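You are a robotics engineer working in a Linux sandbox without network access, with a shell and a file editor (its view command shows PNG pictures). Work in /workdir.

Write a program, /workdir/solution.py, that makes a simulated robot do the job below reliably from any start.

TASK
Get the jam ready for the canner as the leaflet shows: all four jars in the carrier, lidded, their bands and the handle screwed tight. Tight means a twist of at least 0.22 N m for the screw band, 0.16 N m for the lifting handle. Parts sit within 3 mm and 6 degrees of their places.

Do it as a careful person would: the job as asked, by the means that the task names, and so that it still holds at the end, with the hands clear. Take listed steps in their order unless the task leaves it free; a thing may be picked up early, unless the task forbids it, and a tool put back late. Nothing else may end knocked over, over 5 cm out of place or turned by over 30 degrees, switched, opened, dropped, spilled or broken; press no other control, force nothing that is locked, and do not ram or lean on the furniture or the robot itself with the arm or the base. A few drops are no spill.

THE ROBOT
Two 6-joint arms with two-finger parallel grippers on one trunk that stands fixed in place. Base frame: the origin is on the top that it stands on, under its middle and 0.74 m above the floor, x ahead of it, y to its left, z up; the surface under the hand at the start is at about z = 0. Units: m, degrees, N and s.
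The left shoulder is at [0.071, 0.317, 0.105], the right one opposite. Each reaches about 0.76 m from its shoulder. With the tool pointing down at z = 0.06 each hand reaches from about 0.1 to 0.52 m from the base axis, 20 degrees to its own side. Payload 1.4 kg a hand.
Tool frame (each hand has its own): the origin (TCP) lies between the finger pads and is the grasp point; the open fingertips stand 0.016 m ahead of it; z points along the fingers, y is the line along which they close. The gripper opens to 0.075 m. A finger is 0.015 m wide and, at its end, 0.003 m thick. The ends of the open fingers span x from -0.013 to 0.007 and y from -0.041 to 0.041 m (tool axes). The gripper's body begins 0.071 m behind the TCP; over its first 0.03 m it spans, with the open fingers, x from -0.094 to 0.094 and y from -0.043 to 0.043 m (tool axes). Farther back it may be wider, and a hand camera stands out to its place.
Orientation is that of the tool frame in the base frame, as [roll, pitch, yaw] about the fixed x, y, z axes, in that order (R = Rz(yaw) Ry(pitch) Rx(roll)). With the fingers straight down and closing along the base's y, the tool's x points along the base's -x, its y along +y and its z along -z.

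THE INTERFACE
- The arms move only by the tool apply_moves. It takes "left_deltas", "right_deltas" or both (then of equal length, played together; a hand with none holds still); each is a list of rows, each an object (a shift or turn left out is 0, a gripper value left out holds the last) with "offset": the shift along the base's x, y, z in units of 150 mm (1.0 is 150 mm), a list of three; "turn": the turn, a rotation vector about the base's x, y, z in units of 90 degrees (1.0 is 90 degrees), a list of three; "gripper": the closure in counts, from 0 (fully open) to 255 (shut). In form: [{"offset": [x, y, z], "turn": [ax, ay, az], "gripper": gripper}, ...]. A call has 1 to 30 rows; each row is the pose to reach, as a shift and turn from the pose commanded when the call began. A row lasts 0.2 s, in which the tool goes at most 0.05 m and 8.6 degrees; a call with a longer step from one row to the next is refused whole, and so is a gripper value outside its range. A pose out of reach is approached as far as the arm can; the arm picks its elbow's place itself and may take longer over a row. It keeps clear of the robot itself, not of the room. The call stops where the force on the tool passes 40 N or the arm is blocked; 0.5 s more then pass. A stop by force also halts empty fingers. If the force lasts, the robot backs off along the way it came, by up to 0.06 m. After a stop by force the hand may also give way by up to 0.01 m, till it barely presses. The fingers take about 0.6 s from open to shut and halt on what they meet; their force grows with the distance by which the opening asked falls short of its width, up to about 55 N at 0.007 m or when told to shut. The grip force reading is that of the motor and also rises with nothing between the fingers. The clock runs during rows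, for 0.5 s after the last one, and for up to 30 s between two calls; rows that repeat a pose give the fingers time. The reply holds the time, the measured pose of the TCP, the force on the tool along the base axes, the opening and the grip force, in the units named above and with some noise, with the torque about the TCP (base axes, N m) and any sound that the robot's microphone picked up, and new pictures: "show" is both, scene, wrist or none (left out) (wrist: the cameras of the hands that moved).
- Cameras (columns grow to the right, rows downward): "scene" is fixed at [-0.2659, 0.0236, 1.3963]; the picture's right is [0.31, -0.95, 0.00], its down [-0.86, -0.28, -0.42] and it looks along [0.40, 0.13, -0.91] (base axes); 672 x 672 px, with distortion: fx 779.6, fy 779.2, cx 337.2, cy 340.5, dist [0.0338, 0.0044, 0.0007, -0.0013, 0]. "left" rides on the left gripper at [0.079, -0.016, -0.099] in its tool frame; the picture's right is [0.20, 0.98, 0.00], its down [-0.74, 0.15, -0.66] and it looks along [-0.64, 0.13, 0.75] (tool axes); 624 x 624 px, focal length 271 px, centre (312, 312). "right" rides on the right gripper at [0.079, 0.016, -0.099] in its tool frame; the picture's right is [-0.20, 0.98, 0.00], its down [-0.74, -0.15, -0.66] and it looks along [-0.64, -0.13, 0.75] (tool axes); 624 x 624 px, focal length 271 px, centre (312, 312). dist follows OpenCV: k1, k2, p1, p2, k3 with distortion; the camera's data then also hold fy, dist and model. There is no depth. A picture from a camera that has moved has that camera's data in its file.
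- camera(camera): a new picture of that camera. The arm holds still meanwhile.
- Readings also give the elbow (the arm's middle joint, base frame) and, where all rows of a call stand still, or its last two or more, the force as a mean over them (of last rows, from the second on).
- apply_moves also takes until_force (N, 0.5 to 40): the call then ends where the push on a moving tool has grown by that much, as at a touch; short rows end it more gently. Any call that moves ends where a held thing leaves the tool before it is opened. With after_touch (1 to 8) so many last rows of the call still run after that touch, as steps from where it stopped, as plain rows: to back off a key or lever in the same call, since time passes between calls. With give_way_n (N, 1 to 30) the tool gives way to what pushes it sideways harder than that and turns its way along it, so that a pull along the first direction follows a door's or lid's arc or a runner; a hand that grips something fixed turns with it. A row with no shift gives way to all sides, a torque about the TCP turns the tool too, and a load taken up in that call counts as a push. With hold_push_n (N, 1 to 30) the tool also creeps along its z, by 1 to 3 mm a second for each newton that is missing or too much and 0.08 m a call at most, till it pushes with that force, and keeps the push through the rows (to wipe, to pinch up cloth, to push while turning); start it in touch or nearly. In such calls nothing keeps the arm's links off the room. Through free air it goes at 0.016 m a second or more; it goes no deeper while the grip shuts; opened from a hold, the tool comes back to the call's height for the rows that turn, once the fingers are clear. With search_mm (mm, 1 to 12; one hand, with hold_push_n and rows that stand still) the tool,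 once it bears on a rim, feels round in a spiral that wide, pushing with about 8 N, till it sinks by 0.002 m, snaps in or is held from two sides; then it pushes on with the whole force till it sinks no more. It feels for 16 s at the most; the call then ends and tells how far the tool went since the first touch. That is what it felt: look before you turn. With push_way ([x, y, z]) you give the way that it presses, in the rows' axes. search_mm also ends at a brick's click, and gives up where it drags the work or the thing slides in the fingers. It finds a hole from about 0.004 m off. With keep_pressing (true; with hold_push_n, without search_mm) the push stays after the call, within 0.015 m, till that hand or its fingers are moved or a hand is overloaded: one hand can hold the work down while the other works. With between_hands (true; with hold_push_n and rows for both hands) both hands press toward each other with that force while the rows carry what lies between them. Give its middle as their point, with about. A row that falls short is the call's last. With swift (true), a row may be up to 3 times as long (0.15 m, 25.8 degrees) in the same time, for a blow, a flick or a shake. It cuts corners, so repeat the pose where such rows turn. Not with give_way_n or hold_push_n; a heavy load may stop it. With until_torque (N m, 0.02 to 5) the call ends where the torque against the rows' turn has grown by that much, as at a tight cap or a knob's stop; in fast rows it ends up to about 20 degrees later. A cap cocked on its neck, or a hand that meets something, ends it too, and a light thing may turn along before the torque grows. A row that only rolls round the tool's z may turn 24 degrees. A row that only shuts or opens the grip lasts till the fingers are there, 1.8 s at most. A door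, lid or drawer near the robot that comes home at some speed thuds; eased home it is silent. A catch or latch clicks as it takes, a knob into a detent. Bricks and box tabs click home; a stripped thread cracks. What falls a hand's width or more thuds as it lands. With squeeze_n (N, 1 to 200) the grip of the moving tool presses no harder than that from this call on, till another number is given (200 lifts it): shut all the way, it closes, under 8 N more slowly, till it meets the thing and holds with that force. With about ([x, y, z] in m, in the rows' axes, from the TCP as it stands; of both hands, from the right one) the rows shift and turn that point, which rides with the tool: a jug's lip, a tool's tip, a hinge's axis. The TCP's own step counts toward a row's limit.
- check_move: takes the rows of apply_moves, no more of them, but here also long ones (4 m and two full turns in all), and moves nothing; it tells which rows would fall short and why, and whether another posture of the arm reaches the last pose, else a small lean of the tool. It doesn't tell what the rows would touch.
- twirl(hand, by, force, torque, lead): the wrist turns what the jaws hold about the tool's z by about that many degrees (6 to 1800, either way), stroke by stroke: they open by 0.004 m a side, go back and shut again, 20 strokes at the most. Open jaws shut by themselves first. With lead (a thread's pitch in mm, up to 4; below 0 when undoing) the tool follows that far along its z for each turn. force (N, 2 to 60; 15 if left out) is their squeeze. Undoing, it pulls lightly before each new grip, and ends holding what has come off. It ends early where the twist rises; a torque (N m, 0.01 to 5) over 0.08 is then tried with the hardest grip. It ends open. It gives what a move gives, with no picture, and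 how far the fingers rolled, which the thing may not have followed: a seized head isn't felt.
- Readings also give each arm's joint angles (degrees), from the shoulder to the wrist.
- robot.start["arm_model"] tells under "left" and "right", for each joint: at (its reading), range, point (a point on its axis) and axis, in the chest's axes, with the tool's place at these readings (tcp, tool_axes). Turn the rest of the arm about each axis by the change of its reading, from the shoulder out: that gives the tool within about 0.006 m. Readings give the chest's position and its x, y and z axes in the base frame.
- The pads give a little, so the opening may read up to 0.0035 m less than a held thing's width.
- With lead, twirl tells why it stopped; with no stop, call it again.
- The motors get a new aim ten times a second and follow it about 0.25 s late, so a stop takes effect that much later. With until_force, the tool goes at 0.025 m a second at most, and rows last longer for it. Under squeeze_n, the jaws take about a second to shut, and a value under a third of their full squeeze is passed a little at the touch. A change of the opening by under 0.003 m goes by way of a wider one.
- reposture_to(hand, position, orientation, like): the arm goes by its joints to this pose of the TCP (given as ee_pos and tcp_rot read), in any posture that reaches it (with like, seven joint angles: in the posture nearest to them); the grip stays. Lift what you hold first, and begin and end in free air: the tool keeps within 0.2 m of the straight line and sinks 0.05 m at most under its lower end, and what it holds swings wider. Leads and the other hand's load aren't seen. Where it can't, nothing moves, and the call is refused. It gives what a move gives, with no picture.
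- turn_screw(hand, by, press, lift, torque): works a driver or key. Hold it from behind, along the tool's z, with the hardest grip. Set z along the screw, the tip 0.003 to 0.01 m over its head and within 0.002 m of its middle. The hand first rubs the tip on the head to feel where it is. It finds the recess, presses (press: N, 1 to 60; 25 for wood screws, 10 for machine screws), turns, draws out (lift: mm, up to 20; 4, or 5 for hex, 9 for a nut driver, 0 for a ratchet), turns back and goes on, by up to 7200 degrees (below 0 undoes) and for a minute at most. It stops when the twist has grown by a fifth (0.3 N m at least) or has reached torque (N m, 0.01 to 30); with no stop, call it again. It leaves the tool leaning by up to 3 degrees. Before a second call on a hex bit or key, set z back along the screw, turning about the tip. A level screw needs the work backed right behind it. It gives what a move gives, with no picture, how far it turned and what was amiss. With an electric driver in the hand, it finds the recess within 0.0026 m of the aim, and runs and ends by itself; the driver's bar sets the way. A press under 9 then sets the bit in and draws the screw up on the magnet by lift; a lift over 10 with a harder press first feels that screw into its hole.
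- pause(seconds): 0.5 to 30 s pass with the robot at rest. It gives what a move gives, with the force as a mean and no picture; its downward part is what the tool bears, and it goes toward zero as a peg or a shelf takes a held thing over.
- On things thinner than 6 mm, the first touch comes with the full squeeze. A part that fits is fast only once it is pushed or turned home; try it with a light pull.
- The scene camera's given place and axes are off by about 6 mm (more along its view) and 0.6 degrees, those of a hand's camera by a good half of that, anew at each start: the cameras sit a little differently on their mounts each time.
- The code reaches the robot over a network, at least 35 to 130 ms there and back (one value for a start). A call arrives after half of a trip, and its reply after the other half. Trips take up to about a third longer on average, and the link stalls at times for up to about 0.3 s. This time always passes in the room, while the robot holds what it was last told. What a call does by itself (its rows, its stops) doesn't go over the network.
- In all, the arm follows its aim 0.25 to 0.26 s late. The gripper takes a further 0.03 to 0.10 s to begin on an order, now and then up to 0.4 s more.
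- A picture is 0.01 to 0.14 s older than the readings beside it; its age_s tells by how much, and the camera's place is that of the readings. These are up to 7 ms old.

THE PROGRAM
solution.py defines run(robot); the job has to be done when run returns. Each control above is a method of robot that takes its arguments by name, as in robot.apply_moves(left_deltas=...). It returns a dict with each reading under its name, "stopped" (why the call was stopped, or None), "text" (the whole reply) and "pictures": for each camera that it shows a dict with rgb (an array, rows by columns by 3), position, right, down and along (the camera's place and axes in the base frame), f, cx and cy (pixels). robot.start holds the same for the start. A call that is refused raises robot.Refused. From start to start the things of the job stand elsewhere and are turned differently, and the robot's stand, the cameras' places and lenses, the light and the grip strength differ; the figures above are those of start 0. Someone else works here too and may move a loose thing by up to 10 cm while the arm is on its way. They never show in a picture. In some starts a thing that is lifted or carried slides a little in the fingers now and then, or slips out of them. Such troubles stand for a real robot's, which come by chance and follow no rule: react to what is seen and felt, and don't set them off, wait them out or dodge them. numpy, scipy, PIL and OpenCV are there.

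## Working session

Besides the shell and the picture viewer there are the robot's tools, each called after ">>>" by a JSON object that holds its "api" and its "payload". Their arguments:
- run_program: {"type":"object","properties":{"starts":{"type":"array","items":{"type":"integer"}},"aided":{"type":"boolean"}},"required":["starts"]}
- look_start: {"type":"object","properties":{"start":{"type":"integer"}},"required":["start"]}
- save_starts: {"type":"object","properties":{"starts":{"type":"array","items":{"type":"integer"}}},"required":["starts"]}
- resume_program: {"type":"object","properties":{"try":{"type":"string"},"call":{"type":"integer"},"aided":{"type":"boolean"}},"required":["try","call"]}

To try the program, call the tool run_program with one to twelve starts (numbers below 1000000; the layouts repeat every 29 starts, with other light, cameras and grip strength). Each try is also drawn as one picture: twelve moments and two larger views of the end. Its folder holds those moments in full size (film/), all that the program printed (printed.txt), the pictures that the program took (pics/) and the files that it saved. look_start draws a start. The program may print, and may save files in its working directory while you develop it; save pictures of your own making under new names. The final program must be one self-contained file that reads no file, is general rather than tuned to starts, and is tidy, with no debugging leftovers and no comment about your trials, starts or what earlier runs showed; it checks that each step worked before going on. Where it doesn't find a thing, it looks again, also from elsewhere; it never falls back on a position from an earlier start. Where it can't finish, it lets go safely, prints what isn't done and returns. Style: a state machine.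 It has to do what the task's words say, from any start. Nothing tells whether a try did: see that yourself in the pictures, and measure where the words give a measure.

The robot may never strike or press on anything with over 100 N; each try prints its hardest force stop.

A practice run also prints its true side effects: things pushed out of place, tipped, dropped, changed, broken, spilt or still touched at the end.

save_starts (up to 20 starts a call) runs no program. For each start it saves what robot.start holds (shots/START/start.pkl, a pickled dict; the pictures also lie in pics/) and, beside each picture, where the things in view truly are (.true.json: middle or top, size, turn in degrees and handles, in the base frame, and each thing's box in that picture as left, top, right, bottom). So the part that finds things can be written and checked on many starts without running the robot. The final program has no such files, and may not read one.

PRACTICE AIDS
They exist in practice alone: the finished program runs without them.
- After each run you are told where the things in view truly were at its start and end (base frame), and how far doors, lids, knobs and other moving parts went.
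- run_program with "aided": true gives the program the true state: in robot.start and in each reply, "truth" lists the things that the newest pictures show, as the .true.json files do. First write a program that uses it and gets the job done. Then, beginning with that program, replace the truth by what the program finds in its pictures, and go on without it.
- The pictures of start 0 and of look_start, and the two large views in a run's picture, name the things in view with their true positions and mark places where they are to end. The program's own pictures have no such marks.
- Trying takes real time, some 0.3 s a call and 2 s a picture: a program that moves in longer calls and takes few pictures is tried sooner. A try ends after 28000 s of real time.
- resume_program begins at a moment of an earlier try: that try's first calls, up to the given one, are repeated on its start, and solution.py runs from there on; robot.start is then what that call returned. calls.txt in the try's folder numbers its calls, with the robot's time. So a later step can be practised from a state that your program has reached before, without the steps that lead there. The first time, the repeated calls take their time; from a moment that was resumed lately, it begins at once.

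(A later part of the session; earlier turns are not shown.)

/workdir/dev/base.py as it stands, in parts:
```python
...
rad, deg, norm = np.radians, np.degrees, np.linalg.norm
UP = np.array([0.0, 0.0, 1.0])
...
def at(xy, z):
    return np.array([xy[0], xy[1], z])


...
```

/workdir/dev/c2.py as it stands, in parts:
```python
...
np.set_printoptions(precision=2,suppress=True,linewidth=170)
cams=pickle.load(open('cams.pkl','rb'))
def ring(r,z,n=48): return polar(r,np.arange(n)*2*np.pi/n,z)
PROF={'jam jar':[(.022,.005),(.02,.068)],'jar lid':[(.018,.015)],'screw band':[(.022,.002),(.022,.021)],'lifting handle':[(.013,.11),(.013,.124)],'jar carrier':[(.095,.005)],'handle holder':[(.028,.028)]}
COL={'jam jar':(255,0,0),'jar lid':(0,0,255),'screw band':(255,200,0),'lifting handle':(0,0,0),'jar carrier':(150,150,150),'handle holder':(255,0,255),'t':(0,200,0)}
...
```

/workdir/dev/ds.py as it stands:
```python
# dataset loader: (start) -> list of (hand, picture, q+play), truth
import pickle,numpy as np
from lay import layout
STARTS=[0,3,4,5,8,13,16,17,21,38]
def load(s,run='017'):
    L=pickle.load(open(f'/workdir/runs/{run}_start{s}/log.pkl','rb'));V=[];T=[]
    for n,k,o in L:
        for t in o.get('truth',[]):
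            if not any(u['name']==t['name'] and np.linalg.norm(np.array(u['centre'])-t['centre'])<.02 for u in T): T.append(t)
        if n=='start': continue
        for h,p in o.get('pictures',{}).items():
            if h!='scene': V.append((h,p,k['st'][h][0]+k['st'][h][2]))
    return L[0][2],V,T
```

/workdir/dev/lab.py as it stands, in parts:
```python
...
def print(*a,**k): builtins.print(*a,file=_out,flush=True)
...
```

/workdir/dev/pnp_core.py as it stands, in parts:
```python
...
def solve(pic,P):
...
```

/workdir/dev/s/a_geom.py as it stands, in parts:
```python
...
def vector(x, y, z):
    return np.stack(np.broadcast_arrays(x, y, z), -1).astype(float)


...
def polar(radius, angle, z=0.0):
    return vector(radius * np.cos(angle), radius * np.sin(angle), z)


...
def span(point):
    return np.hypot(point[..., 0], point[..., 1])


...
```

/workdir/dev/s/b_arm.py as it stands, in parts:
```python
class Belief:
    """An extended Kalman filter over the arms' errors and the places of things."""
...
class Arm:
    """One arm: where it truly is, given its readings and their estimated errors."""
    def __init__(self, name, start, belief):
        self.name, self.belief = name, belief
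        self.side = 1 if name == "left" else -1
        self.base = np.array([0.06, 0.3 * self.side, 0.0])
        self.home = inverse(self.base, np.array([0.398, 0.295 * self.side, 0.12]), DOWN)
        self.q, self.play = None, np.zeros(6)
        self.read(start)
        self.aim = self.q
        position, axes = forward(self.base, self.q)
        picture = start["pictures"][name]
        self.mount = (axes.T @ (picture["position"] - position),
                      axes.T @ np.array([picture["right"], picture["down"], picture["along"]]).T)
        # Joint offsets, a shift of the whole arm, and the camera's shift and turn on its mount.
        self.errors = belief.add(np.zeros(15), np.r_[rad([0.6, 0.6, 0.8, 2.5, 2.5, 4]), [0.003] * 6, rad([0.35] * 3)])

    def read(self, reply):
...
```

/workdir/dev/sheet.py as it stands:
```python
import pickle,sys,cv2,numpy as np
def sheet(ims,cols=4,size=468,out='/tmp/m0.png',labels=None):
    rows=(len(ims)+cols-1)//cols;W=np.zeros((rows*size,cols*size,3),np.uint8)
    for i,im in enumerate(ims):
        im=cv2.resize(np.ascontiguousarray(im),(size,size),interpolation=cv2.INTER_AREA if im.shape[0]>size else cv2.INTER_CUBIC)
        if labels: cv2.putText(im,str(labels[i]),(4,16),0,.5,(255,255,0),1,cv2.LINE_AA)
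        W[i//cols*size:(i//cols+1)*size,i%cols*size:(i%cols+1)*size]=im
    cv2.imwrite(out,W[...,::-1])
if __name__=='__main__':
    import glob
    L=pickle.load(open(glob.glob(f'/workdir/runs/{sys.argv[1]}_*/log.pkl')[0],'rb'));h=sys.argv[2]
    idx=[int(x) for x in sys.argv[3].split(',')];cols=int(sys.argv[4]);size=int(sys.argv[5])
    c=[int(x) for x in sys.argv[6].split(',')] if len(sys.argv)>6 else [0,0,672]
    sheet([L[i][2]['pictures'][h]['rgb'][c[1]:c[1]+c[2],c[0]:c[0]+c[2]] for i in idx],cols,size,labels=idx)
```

View /tmp/m0.png

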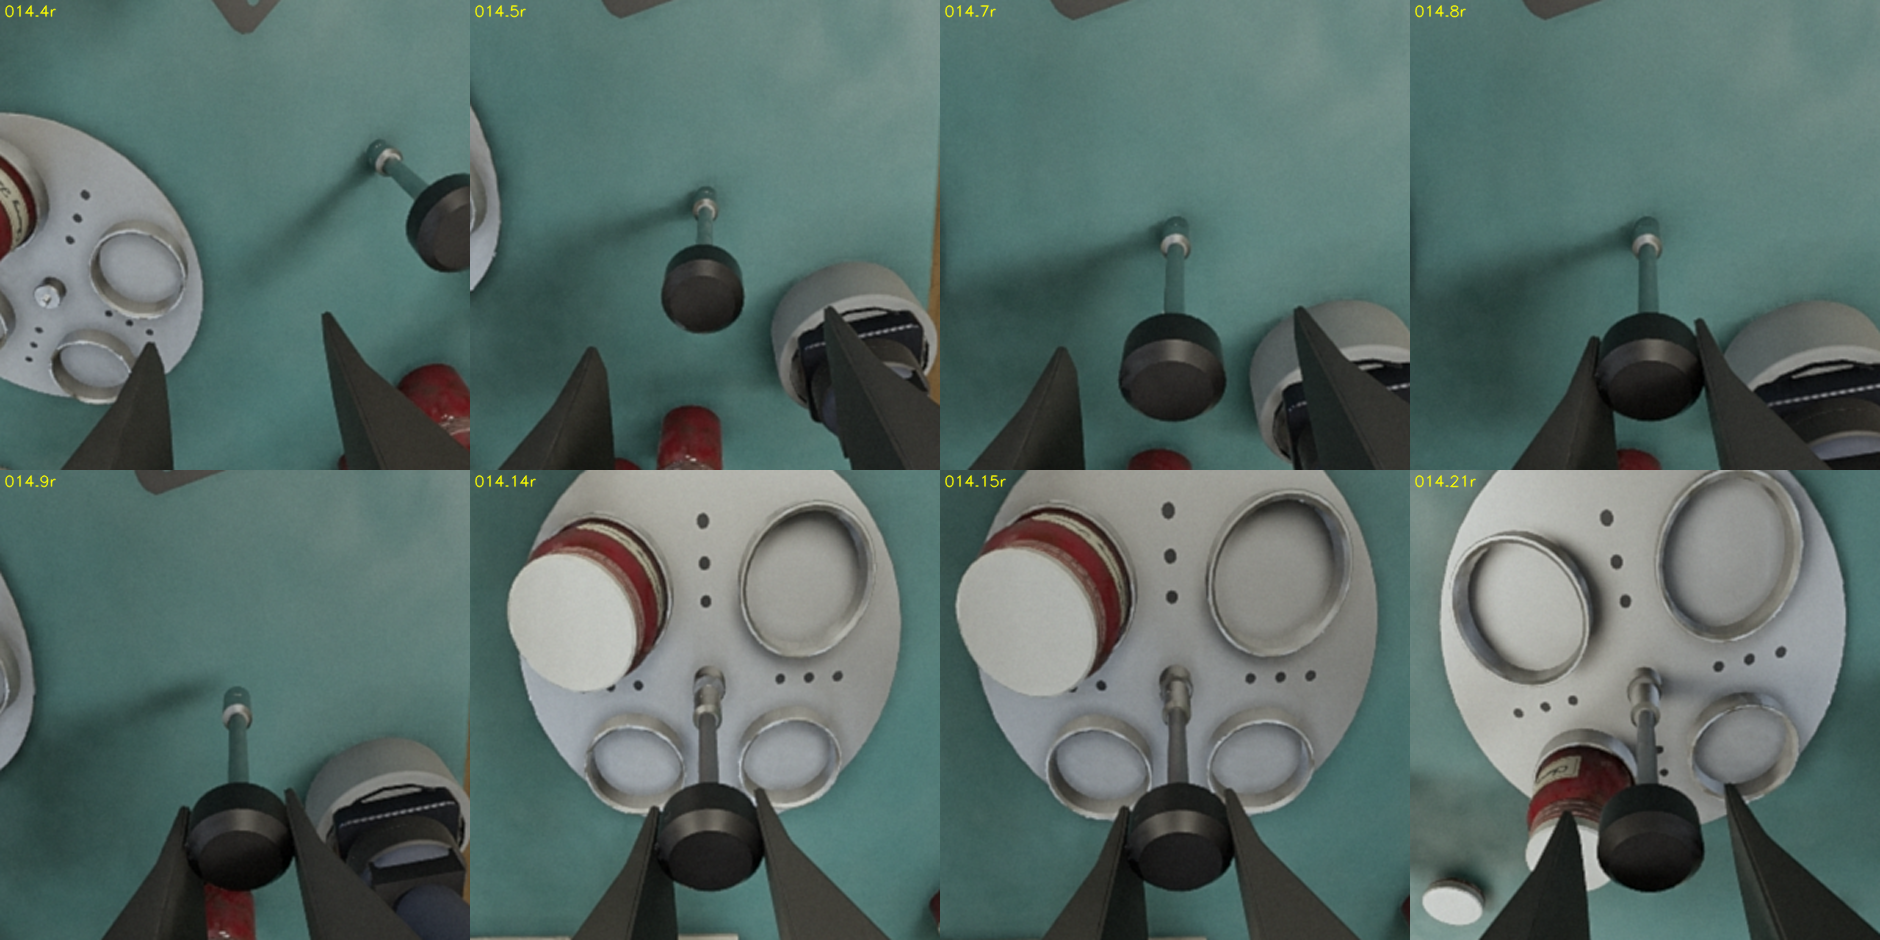

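```bash
cd /workdir/dev; cat > s/a2_kinds.py <<'E'
# ---------------------------------------------------------------- the things of the job

@dataclass(frozen=True)
class Kind:
    """A round thing. Heights count from its foot."""
    name: str
    rings: tuple            # (radius, height) of the circles that make its outline
    colour: str
    contrast: tuple         # weights of red, green and blue that set it off from what lies behind it
    grip_height: float = 0  # where the pads take it ...
    pad: float = 0          # ... and with which part, counted from the TCP toward the fingertips
    squeeze: float = 0
    entry: float = 0        # the height of its foot on the carrier where it begins to engage ...
    rest: float = 0         # ... where it comes to rest ...
    home: float = 0         # ... and where it is at the end
    pitch: float = 0

    @property
    def radius(self):
        return max(radius for radius, _ in self.rings)

    @property
    def height(self):
        return max(height for _, height in self.rings)


CARRIER = Kind("carrier", ((0.104, 0.0), (0.104, 0.005)), "grey", (1, -0.5, -0.5))
JAR = Kind("jar", ((0.026, 0.002), (0.027, 0.050), (0.0225, 0.070)), "red", (1, -1, 0),
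           0.044, 0.004, 25, 0.022, 0.005, 0.005)
LID = Kind("lid", ((0.022, 0.007), (0.0215, 0.015)), "white", (0.5, 0.2, 0),
           0.012, 0.0125, 12, 0.075, 0.0695, 0.0695)
BAND = Kind("band", ((0.026, 0.0), (0.026, 0.0195), (0.0245, 0.021)), "gold", (0.5, 0.5, -1),
            0.013, 0.008, 20, 0.0845, 0.0705, 0.0655, 0.004)
HANDLE = Kind("handle", ((0.016, 0.108), (0.016, 0.120), (0.013, 0.124)), "black", (0, -0.6, 0),
              0.113, 0.004, 30, 0.026, 0.022, 0.018, 0.001)
PARTS = (JAR, LID, BAND, HANDLE)
POCKET_CIRCLE, POCKET_TOP = 0.066, 0.022
DOTS = np.array([polar(radius, k * np.pi / 2, CARRIER.height) for k in range(4) for radius in (0.040, 0.056, 0.072)])
LEAFLET_WIDTH, LEAFLET_HEIGHT, LEAFLET_LEAN = 0.42, 0.27, rad(22)


E
cat > s/c_view.py <<'E'
# ---------------------------------------------------------------- seeing

CELL = 0.004
GRID = vector(*np.meshgrid(np.arange(-0.04, 0.8, CELL), np.arange(-0.9, 0.9, CELL), indexing="ij"), 0)
SIDES = polar(1, np.arange(48) * np.pi / 24)[:, :2]


def finger_corners(width, side):
    """The corners of one finger, in tool axes."""
    return np.array([[x, side * (width / 2 + y), z] for x, z, thickness in
                     ((0.007, 0.016, 0.004), (-0.009, 0.016, 0.004), (0.008, -0.071, 0.025), (-0.094, -0.071, 0.012))
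                     for y in (0, thickness)])


def smooth(cells, size):
    return cv2.GaussianBlur(cells, (0, 0), size / CELL)


@dataclass
class Marks:
    """Points of a thing, and for each a line in the picture on which it was seen."""
    points: np.ndarray
    normals: np.ndarray
    offsets: np.ndarray
    noise: float
    on_outline: bool


class View:
    """One picture of a hand camera, with its colours taken against that of the table."""

    def __init__(self, arm, picture):
        self.arm, self.q = arm, arm.q + arm.play
        self.focal, self.centre = picture["f"], np.array([picture["cx"], picture["cy"]]) - 0.5
        rgb = cv2.GaussianBlur(picture["rgb"].astype(np.float32), (0, 0), 0.7) + 4
        red, green, blue = rgb[::4, ::4].reshape(-1, 3).T
        teal = (green > 1.2 * red) & (blue > 1.15 * red) & (green > 60)
        if teal.mean() > 0.03:
            arm.table_colour = np.array([np.median(channel[teal]) for channel in (red, green, blue)], np.float32)
        self.rgb = rgb / arm.table_colour * np.float32([0.72, 1, 0.98])
        self.clear = self.past_the_hand()
        red, bright, blue = np.moveaxis(np.log(rgb / arm.table_colour), -1, 0)
        red, blue = red - bright, blue - bright
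        grey = (red > 0.2) & (red < 0.47) & (abs(blue) < 0.17)
        colours = {"table": (red < 0.19) & (abs(blue) < 0.1) & (bright > -0.9), "red": (red > 0.47) & (blue > -0.22),
                   "gold": (red < 0.55) & (blue < -0.15), "grey": grey & (bright > -0.6), "white": grey & (bright > 0.1),
                   "black": (red > 0.08) & (red < 0.5) & (abs(blue) < 0.2) & (bright < -0.3)}
        self.colours = {name: np.float32(mask) * self.clear for name, mask in colours.items()}

    def past_the_hand(self):
        """The pixels that the hand doesn't hide."""
        clear = np.zeros(self.rgb.shape[:2], np.uint8)
        body = self.project(np.array([[0.008, 0.0, -0.064]]), self.arm.mount)[0, 1]
        clear[2:int(body), 2:-2] = 1
        for side in (1, -1):
            hull = cv2.convexHull(np.int32(self.project(finger_corners(self.arm.width, side), self.arm.mount)))
            cv2.fillConvexPoly(clear, hull, 0)
            cv2.polylines(clear, [hull], True, 0, 12)
        return np.float32(clear)

    def camera(self):
        return self.arm.camera(self.q, self.arm.belief.x)

    def project(self, points, camera=None):
        origin, axes = camera or self.camera()
        local = (points - origin[..., None, :]) @ axes
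        return local[..., :2] / np.maximum(local[..., 2:], 1e-3) * self.focal + self.centre

    @staticmethod
    def sample(image, pixels):
        return cv2.remap(image, np.float32(np.clip(pixels, -9, 9999)), None, cv2.INTER_LINEAR)

    def from_above(self, image, height):
        """An image laid out over GRID, as if all that it shows were at that height."""
        return self.sample(image, self.project(GRID + UP * height))

    def share(self, image, point, radius):
        """The mean of an image over a level disc."""
        disc = point + polar(radius * np.sqrt([[0.1], [0.3], [0.5], [0.7], [0.9]]), np.arange(12) * np.pi / 6)
        return self.sample(image, self.project(disc)).mean()

    def hints(self, kind):
        """Places on the table where the picture has a patch of this kind's colour and size."""
        cells = np.mean([self.from_above(self.colours[kind.colour], height) for _, height in kind.rings], 0)
        middle = smooth(cells, 0.55 * kind.radius)
        score = middle - smooth(cells, 1.3 * kind.radius)
        peaks = (score == cv2.dilate(score, np.ones((9, 9)))) & (middle > 0.3) & (score > 0.1)
        return GRID[peaks][np.argsort(-score[peaks])]

    def trace(self, kind, foot, axes=np.eye(3), reach=0.3):
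        """Follow the outline of a thing that is about there.

        Gives its marks and the share of the whole outline that was seen against the table, or None.
        """
        rings = np.vstack([polar(radius, np.arange(96) * np.pi / 48, height) for radius, height in kind.rings])
        pixels = self.project(foot + rings @ axes.T)
        outermost = (pixels @ SIDES.T).argmax(0)
        points, pixels = rings[outermost], pixels[outermost]
        size = np.ptp(pixels, axis=0).min() / 2
        if not 5 < size < 260:
            return None
        channel = self.rgb @ np.float32(kind.contrast)
        shape = np.c_[SIDES, np.ones(len(SIDES))]
        for steps in (int(np.clip(reach * size, 4, 14)), 3):
            along = np.arange(-2 * steps - 4, 2 * steps + 5)
            rays = pixels[:, None] + along[:, None] * SIDES[:, None]
            values = self.sample(channel, rays)
            drop = (np.roll(values, 1, 1) - np.roll(values, -1, 1)) * (self.sample(self.clear, rays) > 0.99)
            drop[:, [0, -1]] = 0
            moves = np.array(list(product(range(-steps, steps + 1), range(-steps, steps + 1),
                                          range(-steps // 2, steps // 2 + 1))))
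            columns = np.int32(np.round(moves @ shape.T)) - along[0]
            move = moves[np.clip(drop, 0, 0.2)[np.arange(len(SIDES)), columns].sum(1).argmax()]
            ways = shape @ move
            pixels = pixels + move[:2] + move[2] * SIDES
        peak = np.where(abs(along - ways[:, None]) < 2.2, drop, -1).argmax(1).clip(1, len(along) - 2)
        before, top, after = (drop[np.arange(len(SIDES)), peak + k] for k in (-1, 0, 1))
        found = (top > 0.05) & (top >= np.maximum(before, after)) & (before != 0) & (after != 0)
        gaps = along[peak] + (after - before) / np.maximum(2 * (2 * top - before - after), 1e-6) - ways
        shape = np.c_[shape, SIDES[:, 0] * SIDES[:, 1], SIDES[:, 0] ** 2 - SIDES[:, 1] ** 2]
        for limit in (1.2, 0.8):
            if found.sum() < 12:
                return None
            found &= abs(gaps - shape @ np.linalg.lstsq(shape[found], gaps[found], rcond=0.05)[0]) < limit
        pixels = pixels + gaps[:, None] * SIDES
        on_table = found & (self.sample(self.colours["table"], (pixels + 4 * SIDES)[None])[0] > 0.5)
        return Marks(points[found], SIDES[found], (pixels * SIDES).sum(1)[found], 0.7, True), on_table.mean()

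    def spots(self):
        """The middles of small dark spots."""
        grey = self.rgb.mean(2)
        dark = 1 - grey / cv2.morphologyEx(grey, cv2.MORPH_CLOSE, cv2.getStructuringElement(cv2.MORPH_ELLIPSE, (23, 23)))
        _, labels, stats, _ = cv2.connectedComponentsWithStats(np.uint8((dark > 0.3) * self.clear))
        middles = []
        for label, (x, y, width, height, area) in enumerate(stats):
            if 4 < area < 300 and area > 0.55 * width * height and max(width, height) < 2.5 * min(width, height):
                box = np.s_[y - 2:y + height + 2, x - 2:x + width + 2]
                spot = np.uint8(labels[box] == label)
                weights = np.clip(dark[box] / (dark[box] * spot).max() - 0.2, 0, 0.6) * cv2.dilate(spot, np.ones((3, 3)))
                sums = cv2.moments(weights)
                middles.append((sums["m10"] / sums["m00"] + x - 2, sums["m01"] / sums["m00"] + y - 2))
        return np.array(middles).reshape(-1, 2)


E
sed -i 's/        self.aim = self.q$/        self.aim, self.table_colour = self.q, np.float32([100, 139, 134])/' s/b_arm.py
cat > lib.py <<'E'
import glob,os
for f in sorted(glob.glob('/workdir/dev/s/*.py'),key=lambda f:os.path.basename(f).replace('a_geom','a0')): exec(compile(open(f).read(),f,'exec'))
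np.set_printoptions(precision=2,suppress=True,linewidth=190)
TN={'jar carrier':CARRIER,'jam jar':JAR,'jar lid':LID,'screw band':BAND,'lifting handle':HANDLE}
E
cat > c3.py <<'E'
exec(open('lib.py').read())
import ds,pickle,sys,time
from sheet import sheet
cams=pickle.load(open('cams.pkl','rb'))
s=int(sys.argv[1]);st,V,T=ds.load(s);b=Belief();A={h:Arm(h,st,b) for h in('left','right')};ims=[];labs=[]
for i,((h,p,q),cam) in enumerate(zip(V,cams[s])):
    t0=time.time();v=View(A[h],p);v.camera=lambda:cam;im=p['rgb'].copy();im[v.clear==0]//=2;n=0
    for k in (CARRIER,)+PARTS:
        for f in v.hints(k):
            if norm(f-cam[0])>.6: continue
            n+=1;r=v.trace(k,f);u=v.project((f+UP*k.height/2)[None])[0]
            cv2.circle(im,tuple(np.int32(u).tolist()),3,(255,0,255),-1)
            if r is None: continue
            m,sh=r;U=v.project(f+m.points);U=U+m.normals*(m.offsets-(U*m.normals).sum(1))[:,None]
            for x in U: cv2.circle(im,tuple(np.int32(x+.5).tolist()),1,(255,255,0) if sh>.4 else (0,0,255),-1)
            cv2.putText(im,f'{k.name[0]}{sh*100:.0f}',tuple(np.int32(u).tolist()),0,.6,(255,255,0) if sh>.4 else (0,0,255),2)
    ims.append(im);labs.append(f'{i}{h[0]} n{n} {time.time()-t0:.1f}s')
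idx=[int(x) for x in sys.argv[2].split(',')]
sheet([ims[i] for i in idx],4,480,labels=[labs[i] for i in idx])
E
python c3.py 0 1,2,3,4,5,7,8,11,12,13,14,15
```

```text
(no output)
```

View /tmp/m0.png

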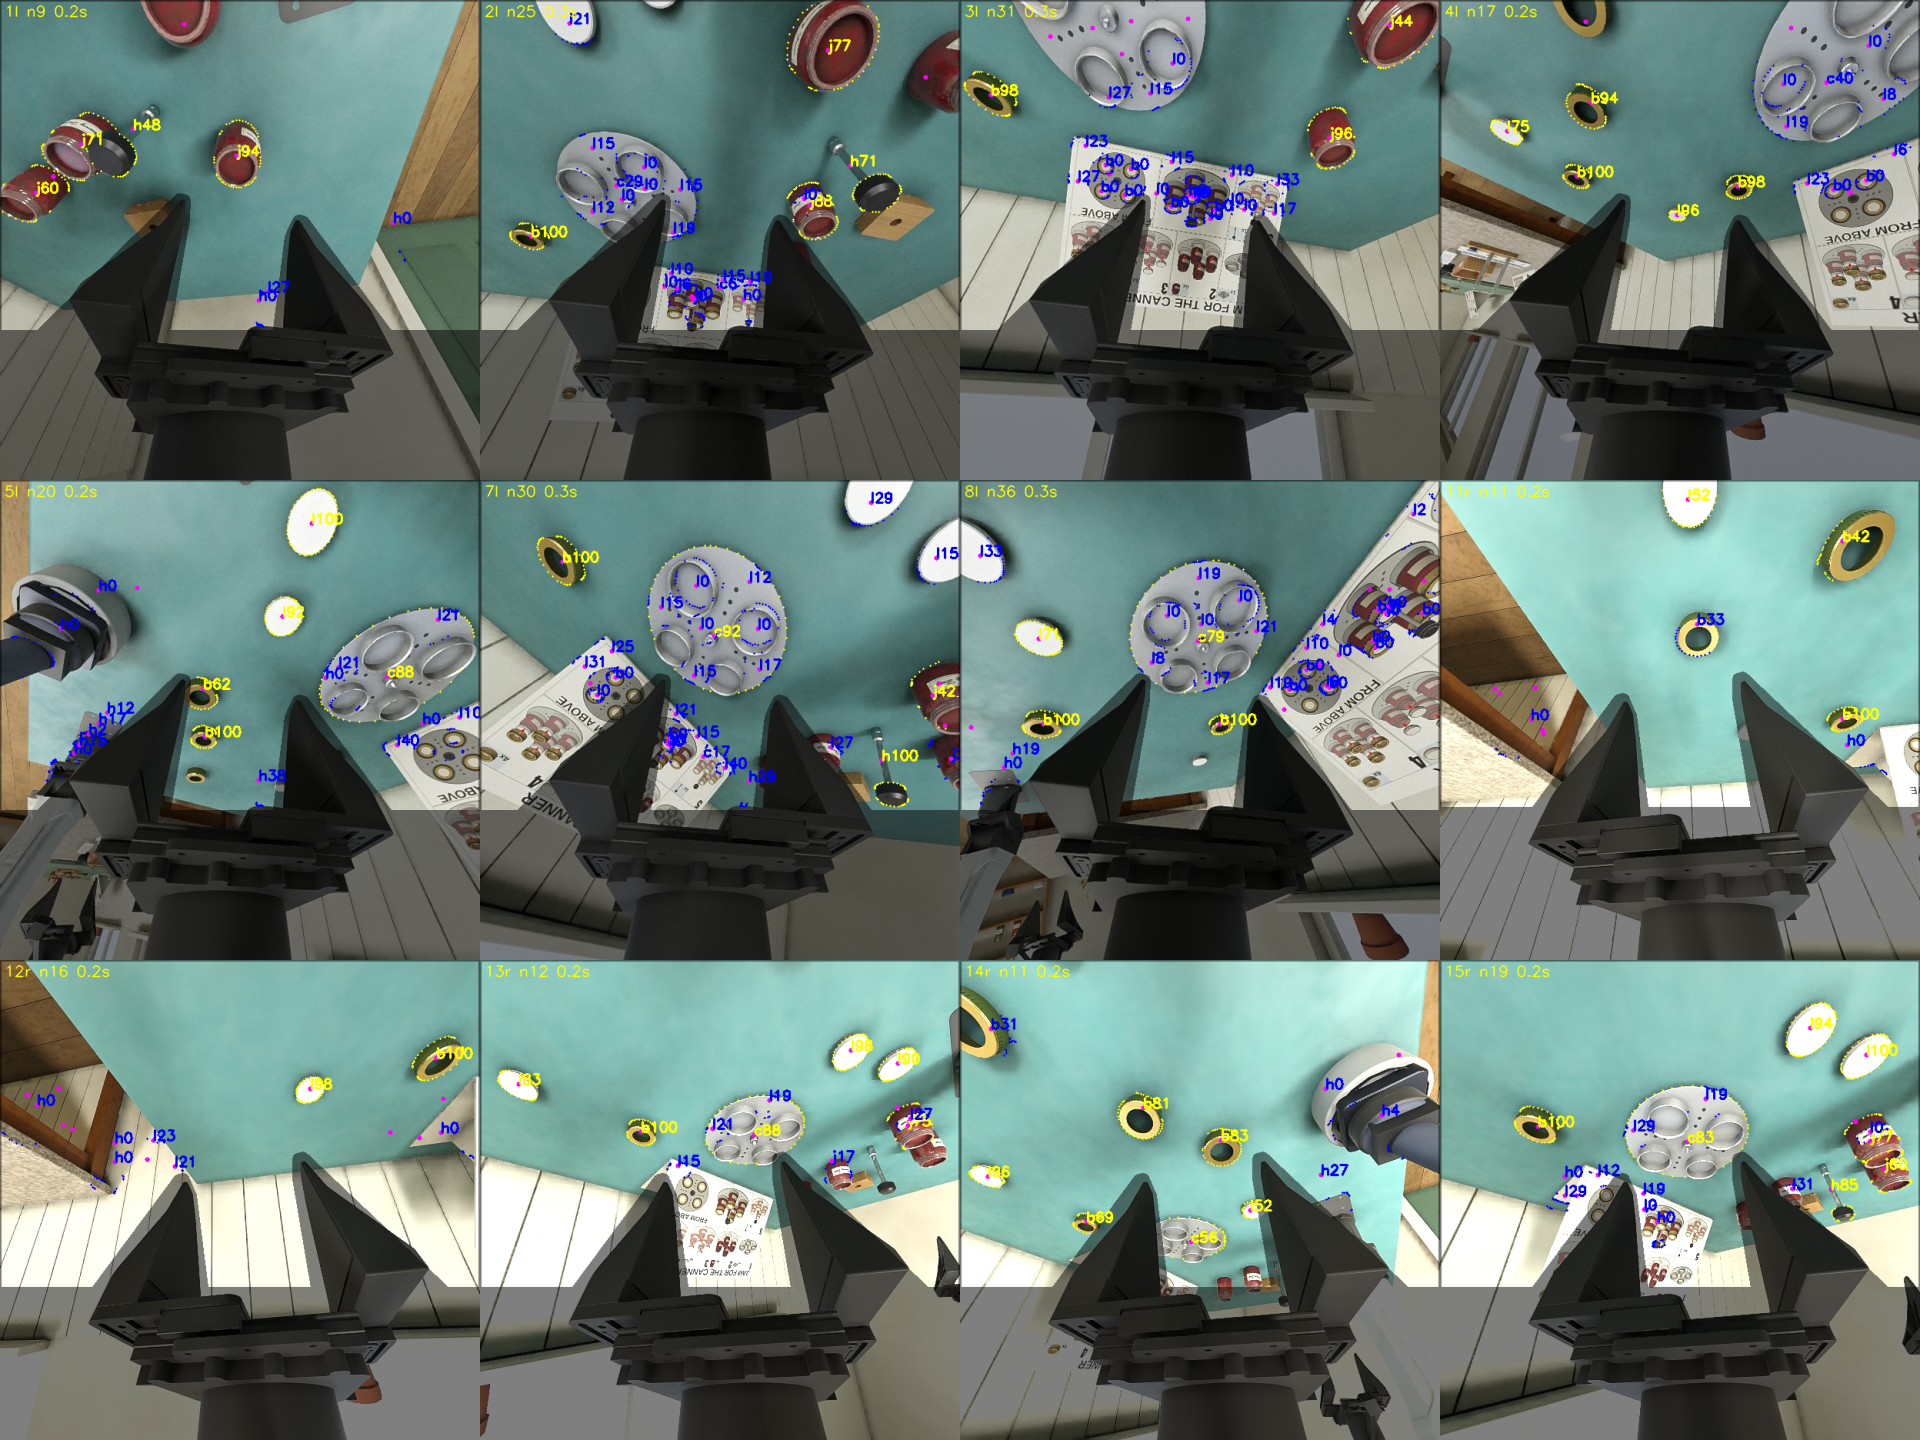

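```bash
cd /workdir/dev; python - <<'E'
import re
p='s/c_view.py';t=open(p).read()
t=t.replace('''        cells = np.mean([self.from_above(self.colours[kind.colour], height) for _, height in kind.rings], 0)
''','''        mask = np.uint8(self.colours[kind.colour])
        cv2.drawContours(mask, cv2.findContours(mask, cv2.RETR_EXTERNAL, cv2.CHAIN_APPROX_SIMPLE)[0], -1, 1, cv2.FILLED)
        cells = np.mean([self.from_above(np.float32(mask), height) for _, height in kind.rings], 0)
''')
open(p,'w').write(t)
E
cat > c4.py <<'E'
exec(open('lib.py').read())
import ds,pickle,sys,time,collections
cams=pickle.load(open('cams.pkl','rb'));obs=[];false=[];best={}
for s in ds.STARTS:
  st,V,T=ds.load(s);b=Belief();A={h:Arm(h,st,b) for h in('left','right')}
  for j,t in enumerate(T):
      if t['name'] in TN: best[s,j,t['name'],tuple(t['centre'][:2])]=[]
  for i,((h,p,q),cam) in enumerate(zip(V,cams[s])):
    v=View(A[h],p);v.camera=lambda:cam
    for k in (CARRIER,)+PARTS:
        for f in v.hints(k):
            if norm(f-cam[0])>.55: continue
            r=v.trace(k,f)
            if r is None: continue
            m,sh=r;c=[(j,t) for j,t in enumerate(T) if TN.get(t['name']) is k and span(np.array(t['centre'])-f)<.035]
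            if c:
                j,t=c[0];best[s,j,t['name'],tuple(t['centre'][:2])].append(round(sh,2))
                if sh>.6 and not(s in(8,13) and h=='right'): obs.append((s,i,k.name,at(np.array(t['centre']),0),m.points,m.normals,m.offsets,cam))
            elif sh>.36: false.append((s,i,k.name,f[:2].round(2).tolist(),float(round(sh,2))))
print('false',false)
print('weak',[(k,[float(x) for x in v]) for k,v in best.items() if max(v+[0])<.65])
pickle.dump(obs,open('obs.pkl','wb'));print(len(obs))
E
time python c4.py
```

```text
false [(0, 5, 'handle', [0.4, -0.13], 0.38), (0, 6, 'lid', [0.58, 0.48], 0.38), (3, 6, 'lid', [0.44, 0.25], 0.4), (4, 6, 'lid', [0.36, 0.16], 0.38), (5, 6, 'lid', [0.5, -0.03], 0.42), (5, 15, 'lid', [0.61, -0.06], 0.38), (8, 8, 'lid', [0.57, 0.11], 0.4), (8, 11, 'band', [0.49, 0.03], 0.98), (8, 13, 'lid', [0.18, 0.2], 0.92), (8, 13, 'lid', [0.53, 0.15], 0.88), (8, 13, 'band', [0.38, 0.04], 0.9), (8, 13, 'band', [0.48, 0.05], 0.96), (8, 13, 'band', [0.3, -0.08], 0.38), (8, 14, 'lid', [0.17, 0.06], 0.42), (8, 14, 'band', [0.17, -0.05], 0.69), (8, 15, 'lid', [0.17, 0.19], 0.85), (8, 15, 'lid', [0.51, 0.14], 0.85), (8, 16, 'carrier', [0.42, 0.33], 0.73), (8, 16, 'lid', [0.5, 0.14], 0.92), (8, 17, 'carrier', [0.43, 0.37], 0.42), (8, 17, 'lid', [0.52, 0.13], 0.9), (8, 17, 'lid', [0.33, -0.19], 0.92), (8, 17, 'lid', [0.18, 0.18], 0.38), (8, 17, 'lid', [0.61, 0.14], 0.38), (8, 17, 'band', [0.36, 0.04], 0.5), (13, 11, 'band', [0.38, -0.02], 0.73), (13, 12, 'lid', [0.45, -0.17], 0.94), (13, 12, 'band', [0.55, -0.07], 0.96), (13, 13, 'lid', [0.4, -0.16], 0.83), (13, 13, 'lid', [0.45, 0.09], 0.96), (13, 13, 'lid', [0.36, 0.25], 0.9), (13, 13, 'band', [0.34, 0.01], 0.6), (13, 13, 'band', [0.5, -0.06], 0.85), (13, 14, 'band', [0.06, 0.17], 0.38), (13, 14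, 'band', [0.32, 0.01], 0.42), (13, 15, 'lid', [0.42, 0.07], 0.83), (13, 15, 'lid', [0.34, 0.22], 0.92), (13, 15, 'lid', [0.1, 0.33], 0.69), (13, 15, 'band', [0.31, -0.0], 0.65), (13, 15, 'band', [0.5, 0.18], 0.92), (13, 16, 'lid', [0.32, 0.21], 0.85), (13, 16, 'lid', [0.08, 0.32], 0.6), (13, 16, 'band', [0.49, 0.17], 0.79), (13, 16, 'band', [0.04, 0.15], 0.4), (13, 16, 'handle', [0.12, 0.29], 0.38), (13, 17, 'lid', [0.36, 0.2], 0.77), (13, 17, 'lid', [0.38, -0.15], 0.85), (13, 17, 'band', [0.32, -0.01], 0.67), (13, 17, 'band', [0.53, 0.17], 0.92), (16, 6, 'lid', [0.46, -0.27], 0.4), (16, 13, 'band', [0.34, 0.28], 0.56), (16, 15, 'lid', [0.44, 0.11], 0.38), (17, 6, 'handle', [0.09, -0.2], 0.48), (17, 6, 'handle', [0.1, -0.25], 0.4), (17, 16, 'lid', [0.52, 0.09], 0.38), (17, 16, 'handle', [0.13, 0.08], 0.46), (21, 6, 'band', [0.35, 0.59], 0.42), (21, 13, 'carrier', [0.34, 0.25], 0.83)]
weak [((5, 13, 'lifting handle', (0.26, 0.375)), [0.04]), ((8, 6, 'jar lid', (0.154, 0.009)), [0.44, 0.54, 0.52, 0.5]), ((13, 10, 'screw band', (0.087, 0.074)), [0.52]), ((38, 10, 'screw band', (0.129, -0.607)), [0.58, 0.58])]
500
real	0m36.601s
user	1m2.572s
sys	0m0.463s
```

```bash
cd /workdir/dev; cat > c5.py <<'E'
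exec(open('lib.py').read())
import pickle,sys
obs=pickle.load(open(sys.argv[1] if len(sys.argv)>1 else 'obs.pkl','rb'))
def pr(P,cam): X=(P-cam[0])@cam[1];return X[:,:2]/X[:,2:]*270.7+311.5
for k in (CARRIER,)+PARTS:
    O=[o for o in obs if o[2]==k.name and norm(o[3]-o[7][0])<.42];n=len(k.rings);rows=[];rhs=[];sh=[];per=[]
    for s,i,_,foot,P,N,off,cam in O:
        f=lambda Q:(pr(Q+foot,cam)*N).sum(1);r0=off-f(P);ring=np.array([np.argmin([abs(p[2]-z) for _,z in k.rings]) for p in P])
        Jl=np.stack([(f(P+1e-5*v)-f(P))/1e-5 for v in np.eye(3)[:2]],1);U=at(P,0)/span(P)[:,None]
        Jg=np.stack([(f(P+1e-5*d*(ring==j)[:,None])-f(P))/1e-2 for j in range(n) for d in(U,UP)]+[np.ones(len(P))],1)
        Pj=np.eye(len(P))-Jl@np.linalg.pinv(Jl);rows.append(Pj@Jg);rhs.append(Pj@r0);sh.append(np.linalg.pinv(Jl)@r0*1e3)
    A=np.vstack(rows);y=np.concatenate(rhs);x=np.linalg.solve(A.T@A+np.eye(A.shape[1])*8,A.T@y)
    print(k.name,len(O),'rms',y.std().round(2),(y-A@x).std().round(2),'dr,dz mm',x[:-1].reshape(-1,2).tolist().__repr__()[:0],x[:-1],'bias px',x[-1].round(2),'pos err',np.percentile(norm(sh,axis=1),[50,90,99]))
    by={}
    for o,a,b in zip(O,rows,rhs): by.setdefault((o[0],o[1]//9),[]).append((a[:,-1]@(b-a@x))/(a[:,-1]@a[:,-1]))
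    print('   bias by cam',np.array([np.mean(v) for v in by.values()]),'within',np.mean([np.std(v) for v in by.values()]).round(2))
E
python c5.py
```

```text
carrier 61 rms 0.45 0.31 dr,dz mm  [ 0.55  1.74  0.61 -1.34] bias px 0.07 pos err [0.81 1.45 4.03]
   bias by cam [-0.14 -0.29  0.12 -0.36 -0.07 -0.06  0.26 -0.12  0.16  0.    0.31 -0.08  0.11 -0.2   0.18  0.32 -0.01  0.  ] within 0.13
jar 74 rms 0.48 0.46 dr,dz mm  [-0.24 -0.25 -0.3  -0.04 -0.06  0.01] bias px -0.03 pos err [2.07 4.5  8.39]
   bias by cam [ 0.    0.12  0.01 -0.07 -0.14  0.29  0.18 -0.49  0.22 -0.41  0.19 -0.23  0.19] within 0.2
lid 87 rms 0.58 0.5 dr,dz mm  [ 0.11  0.79  0.71 -0.85] bias px -0.29 pos err [ 2.27  6.38 10.07]
   bias by cam [-0.19  0.1   0.15  0.12 -0.48 -0.06 -0.6  -0.07  0.16  0.16  0.15  0.02  0.22  0.02  0.09] within 0.24
band 62 rms 0.54 0.51 dr,dz mm  [-0.41 -0.41  0.03  0.2  -0.01  0.03] bias px -0.35 pos err [ 3.88  6.83 10.78]
   bias by cam [ 0.34 -0.03 -0.2   0.27 -0.02  0.08 -0.21  0.41  0.14 -0.19  0.64 -0.24  0.13] within 0.27
handle 16 rms 0.42 0.32 dr,dz mm  [-0.08 -0.91  0.05  0.55 -0.04  0.37] bias px -0.38 pos err [1.43 3.02 3.18]
   bias by cam [-0.02  0.15  0.04 -0.04  0.57 -0.37 -0.35 -0.04  0.02] within 0.05
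```

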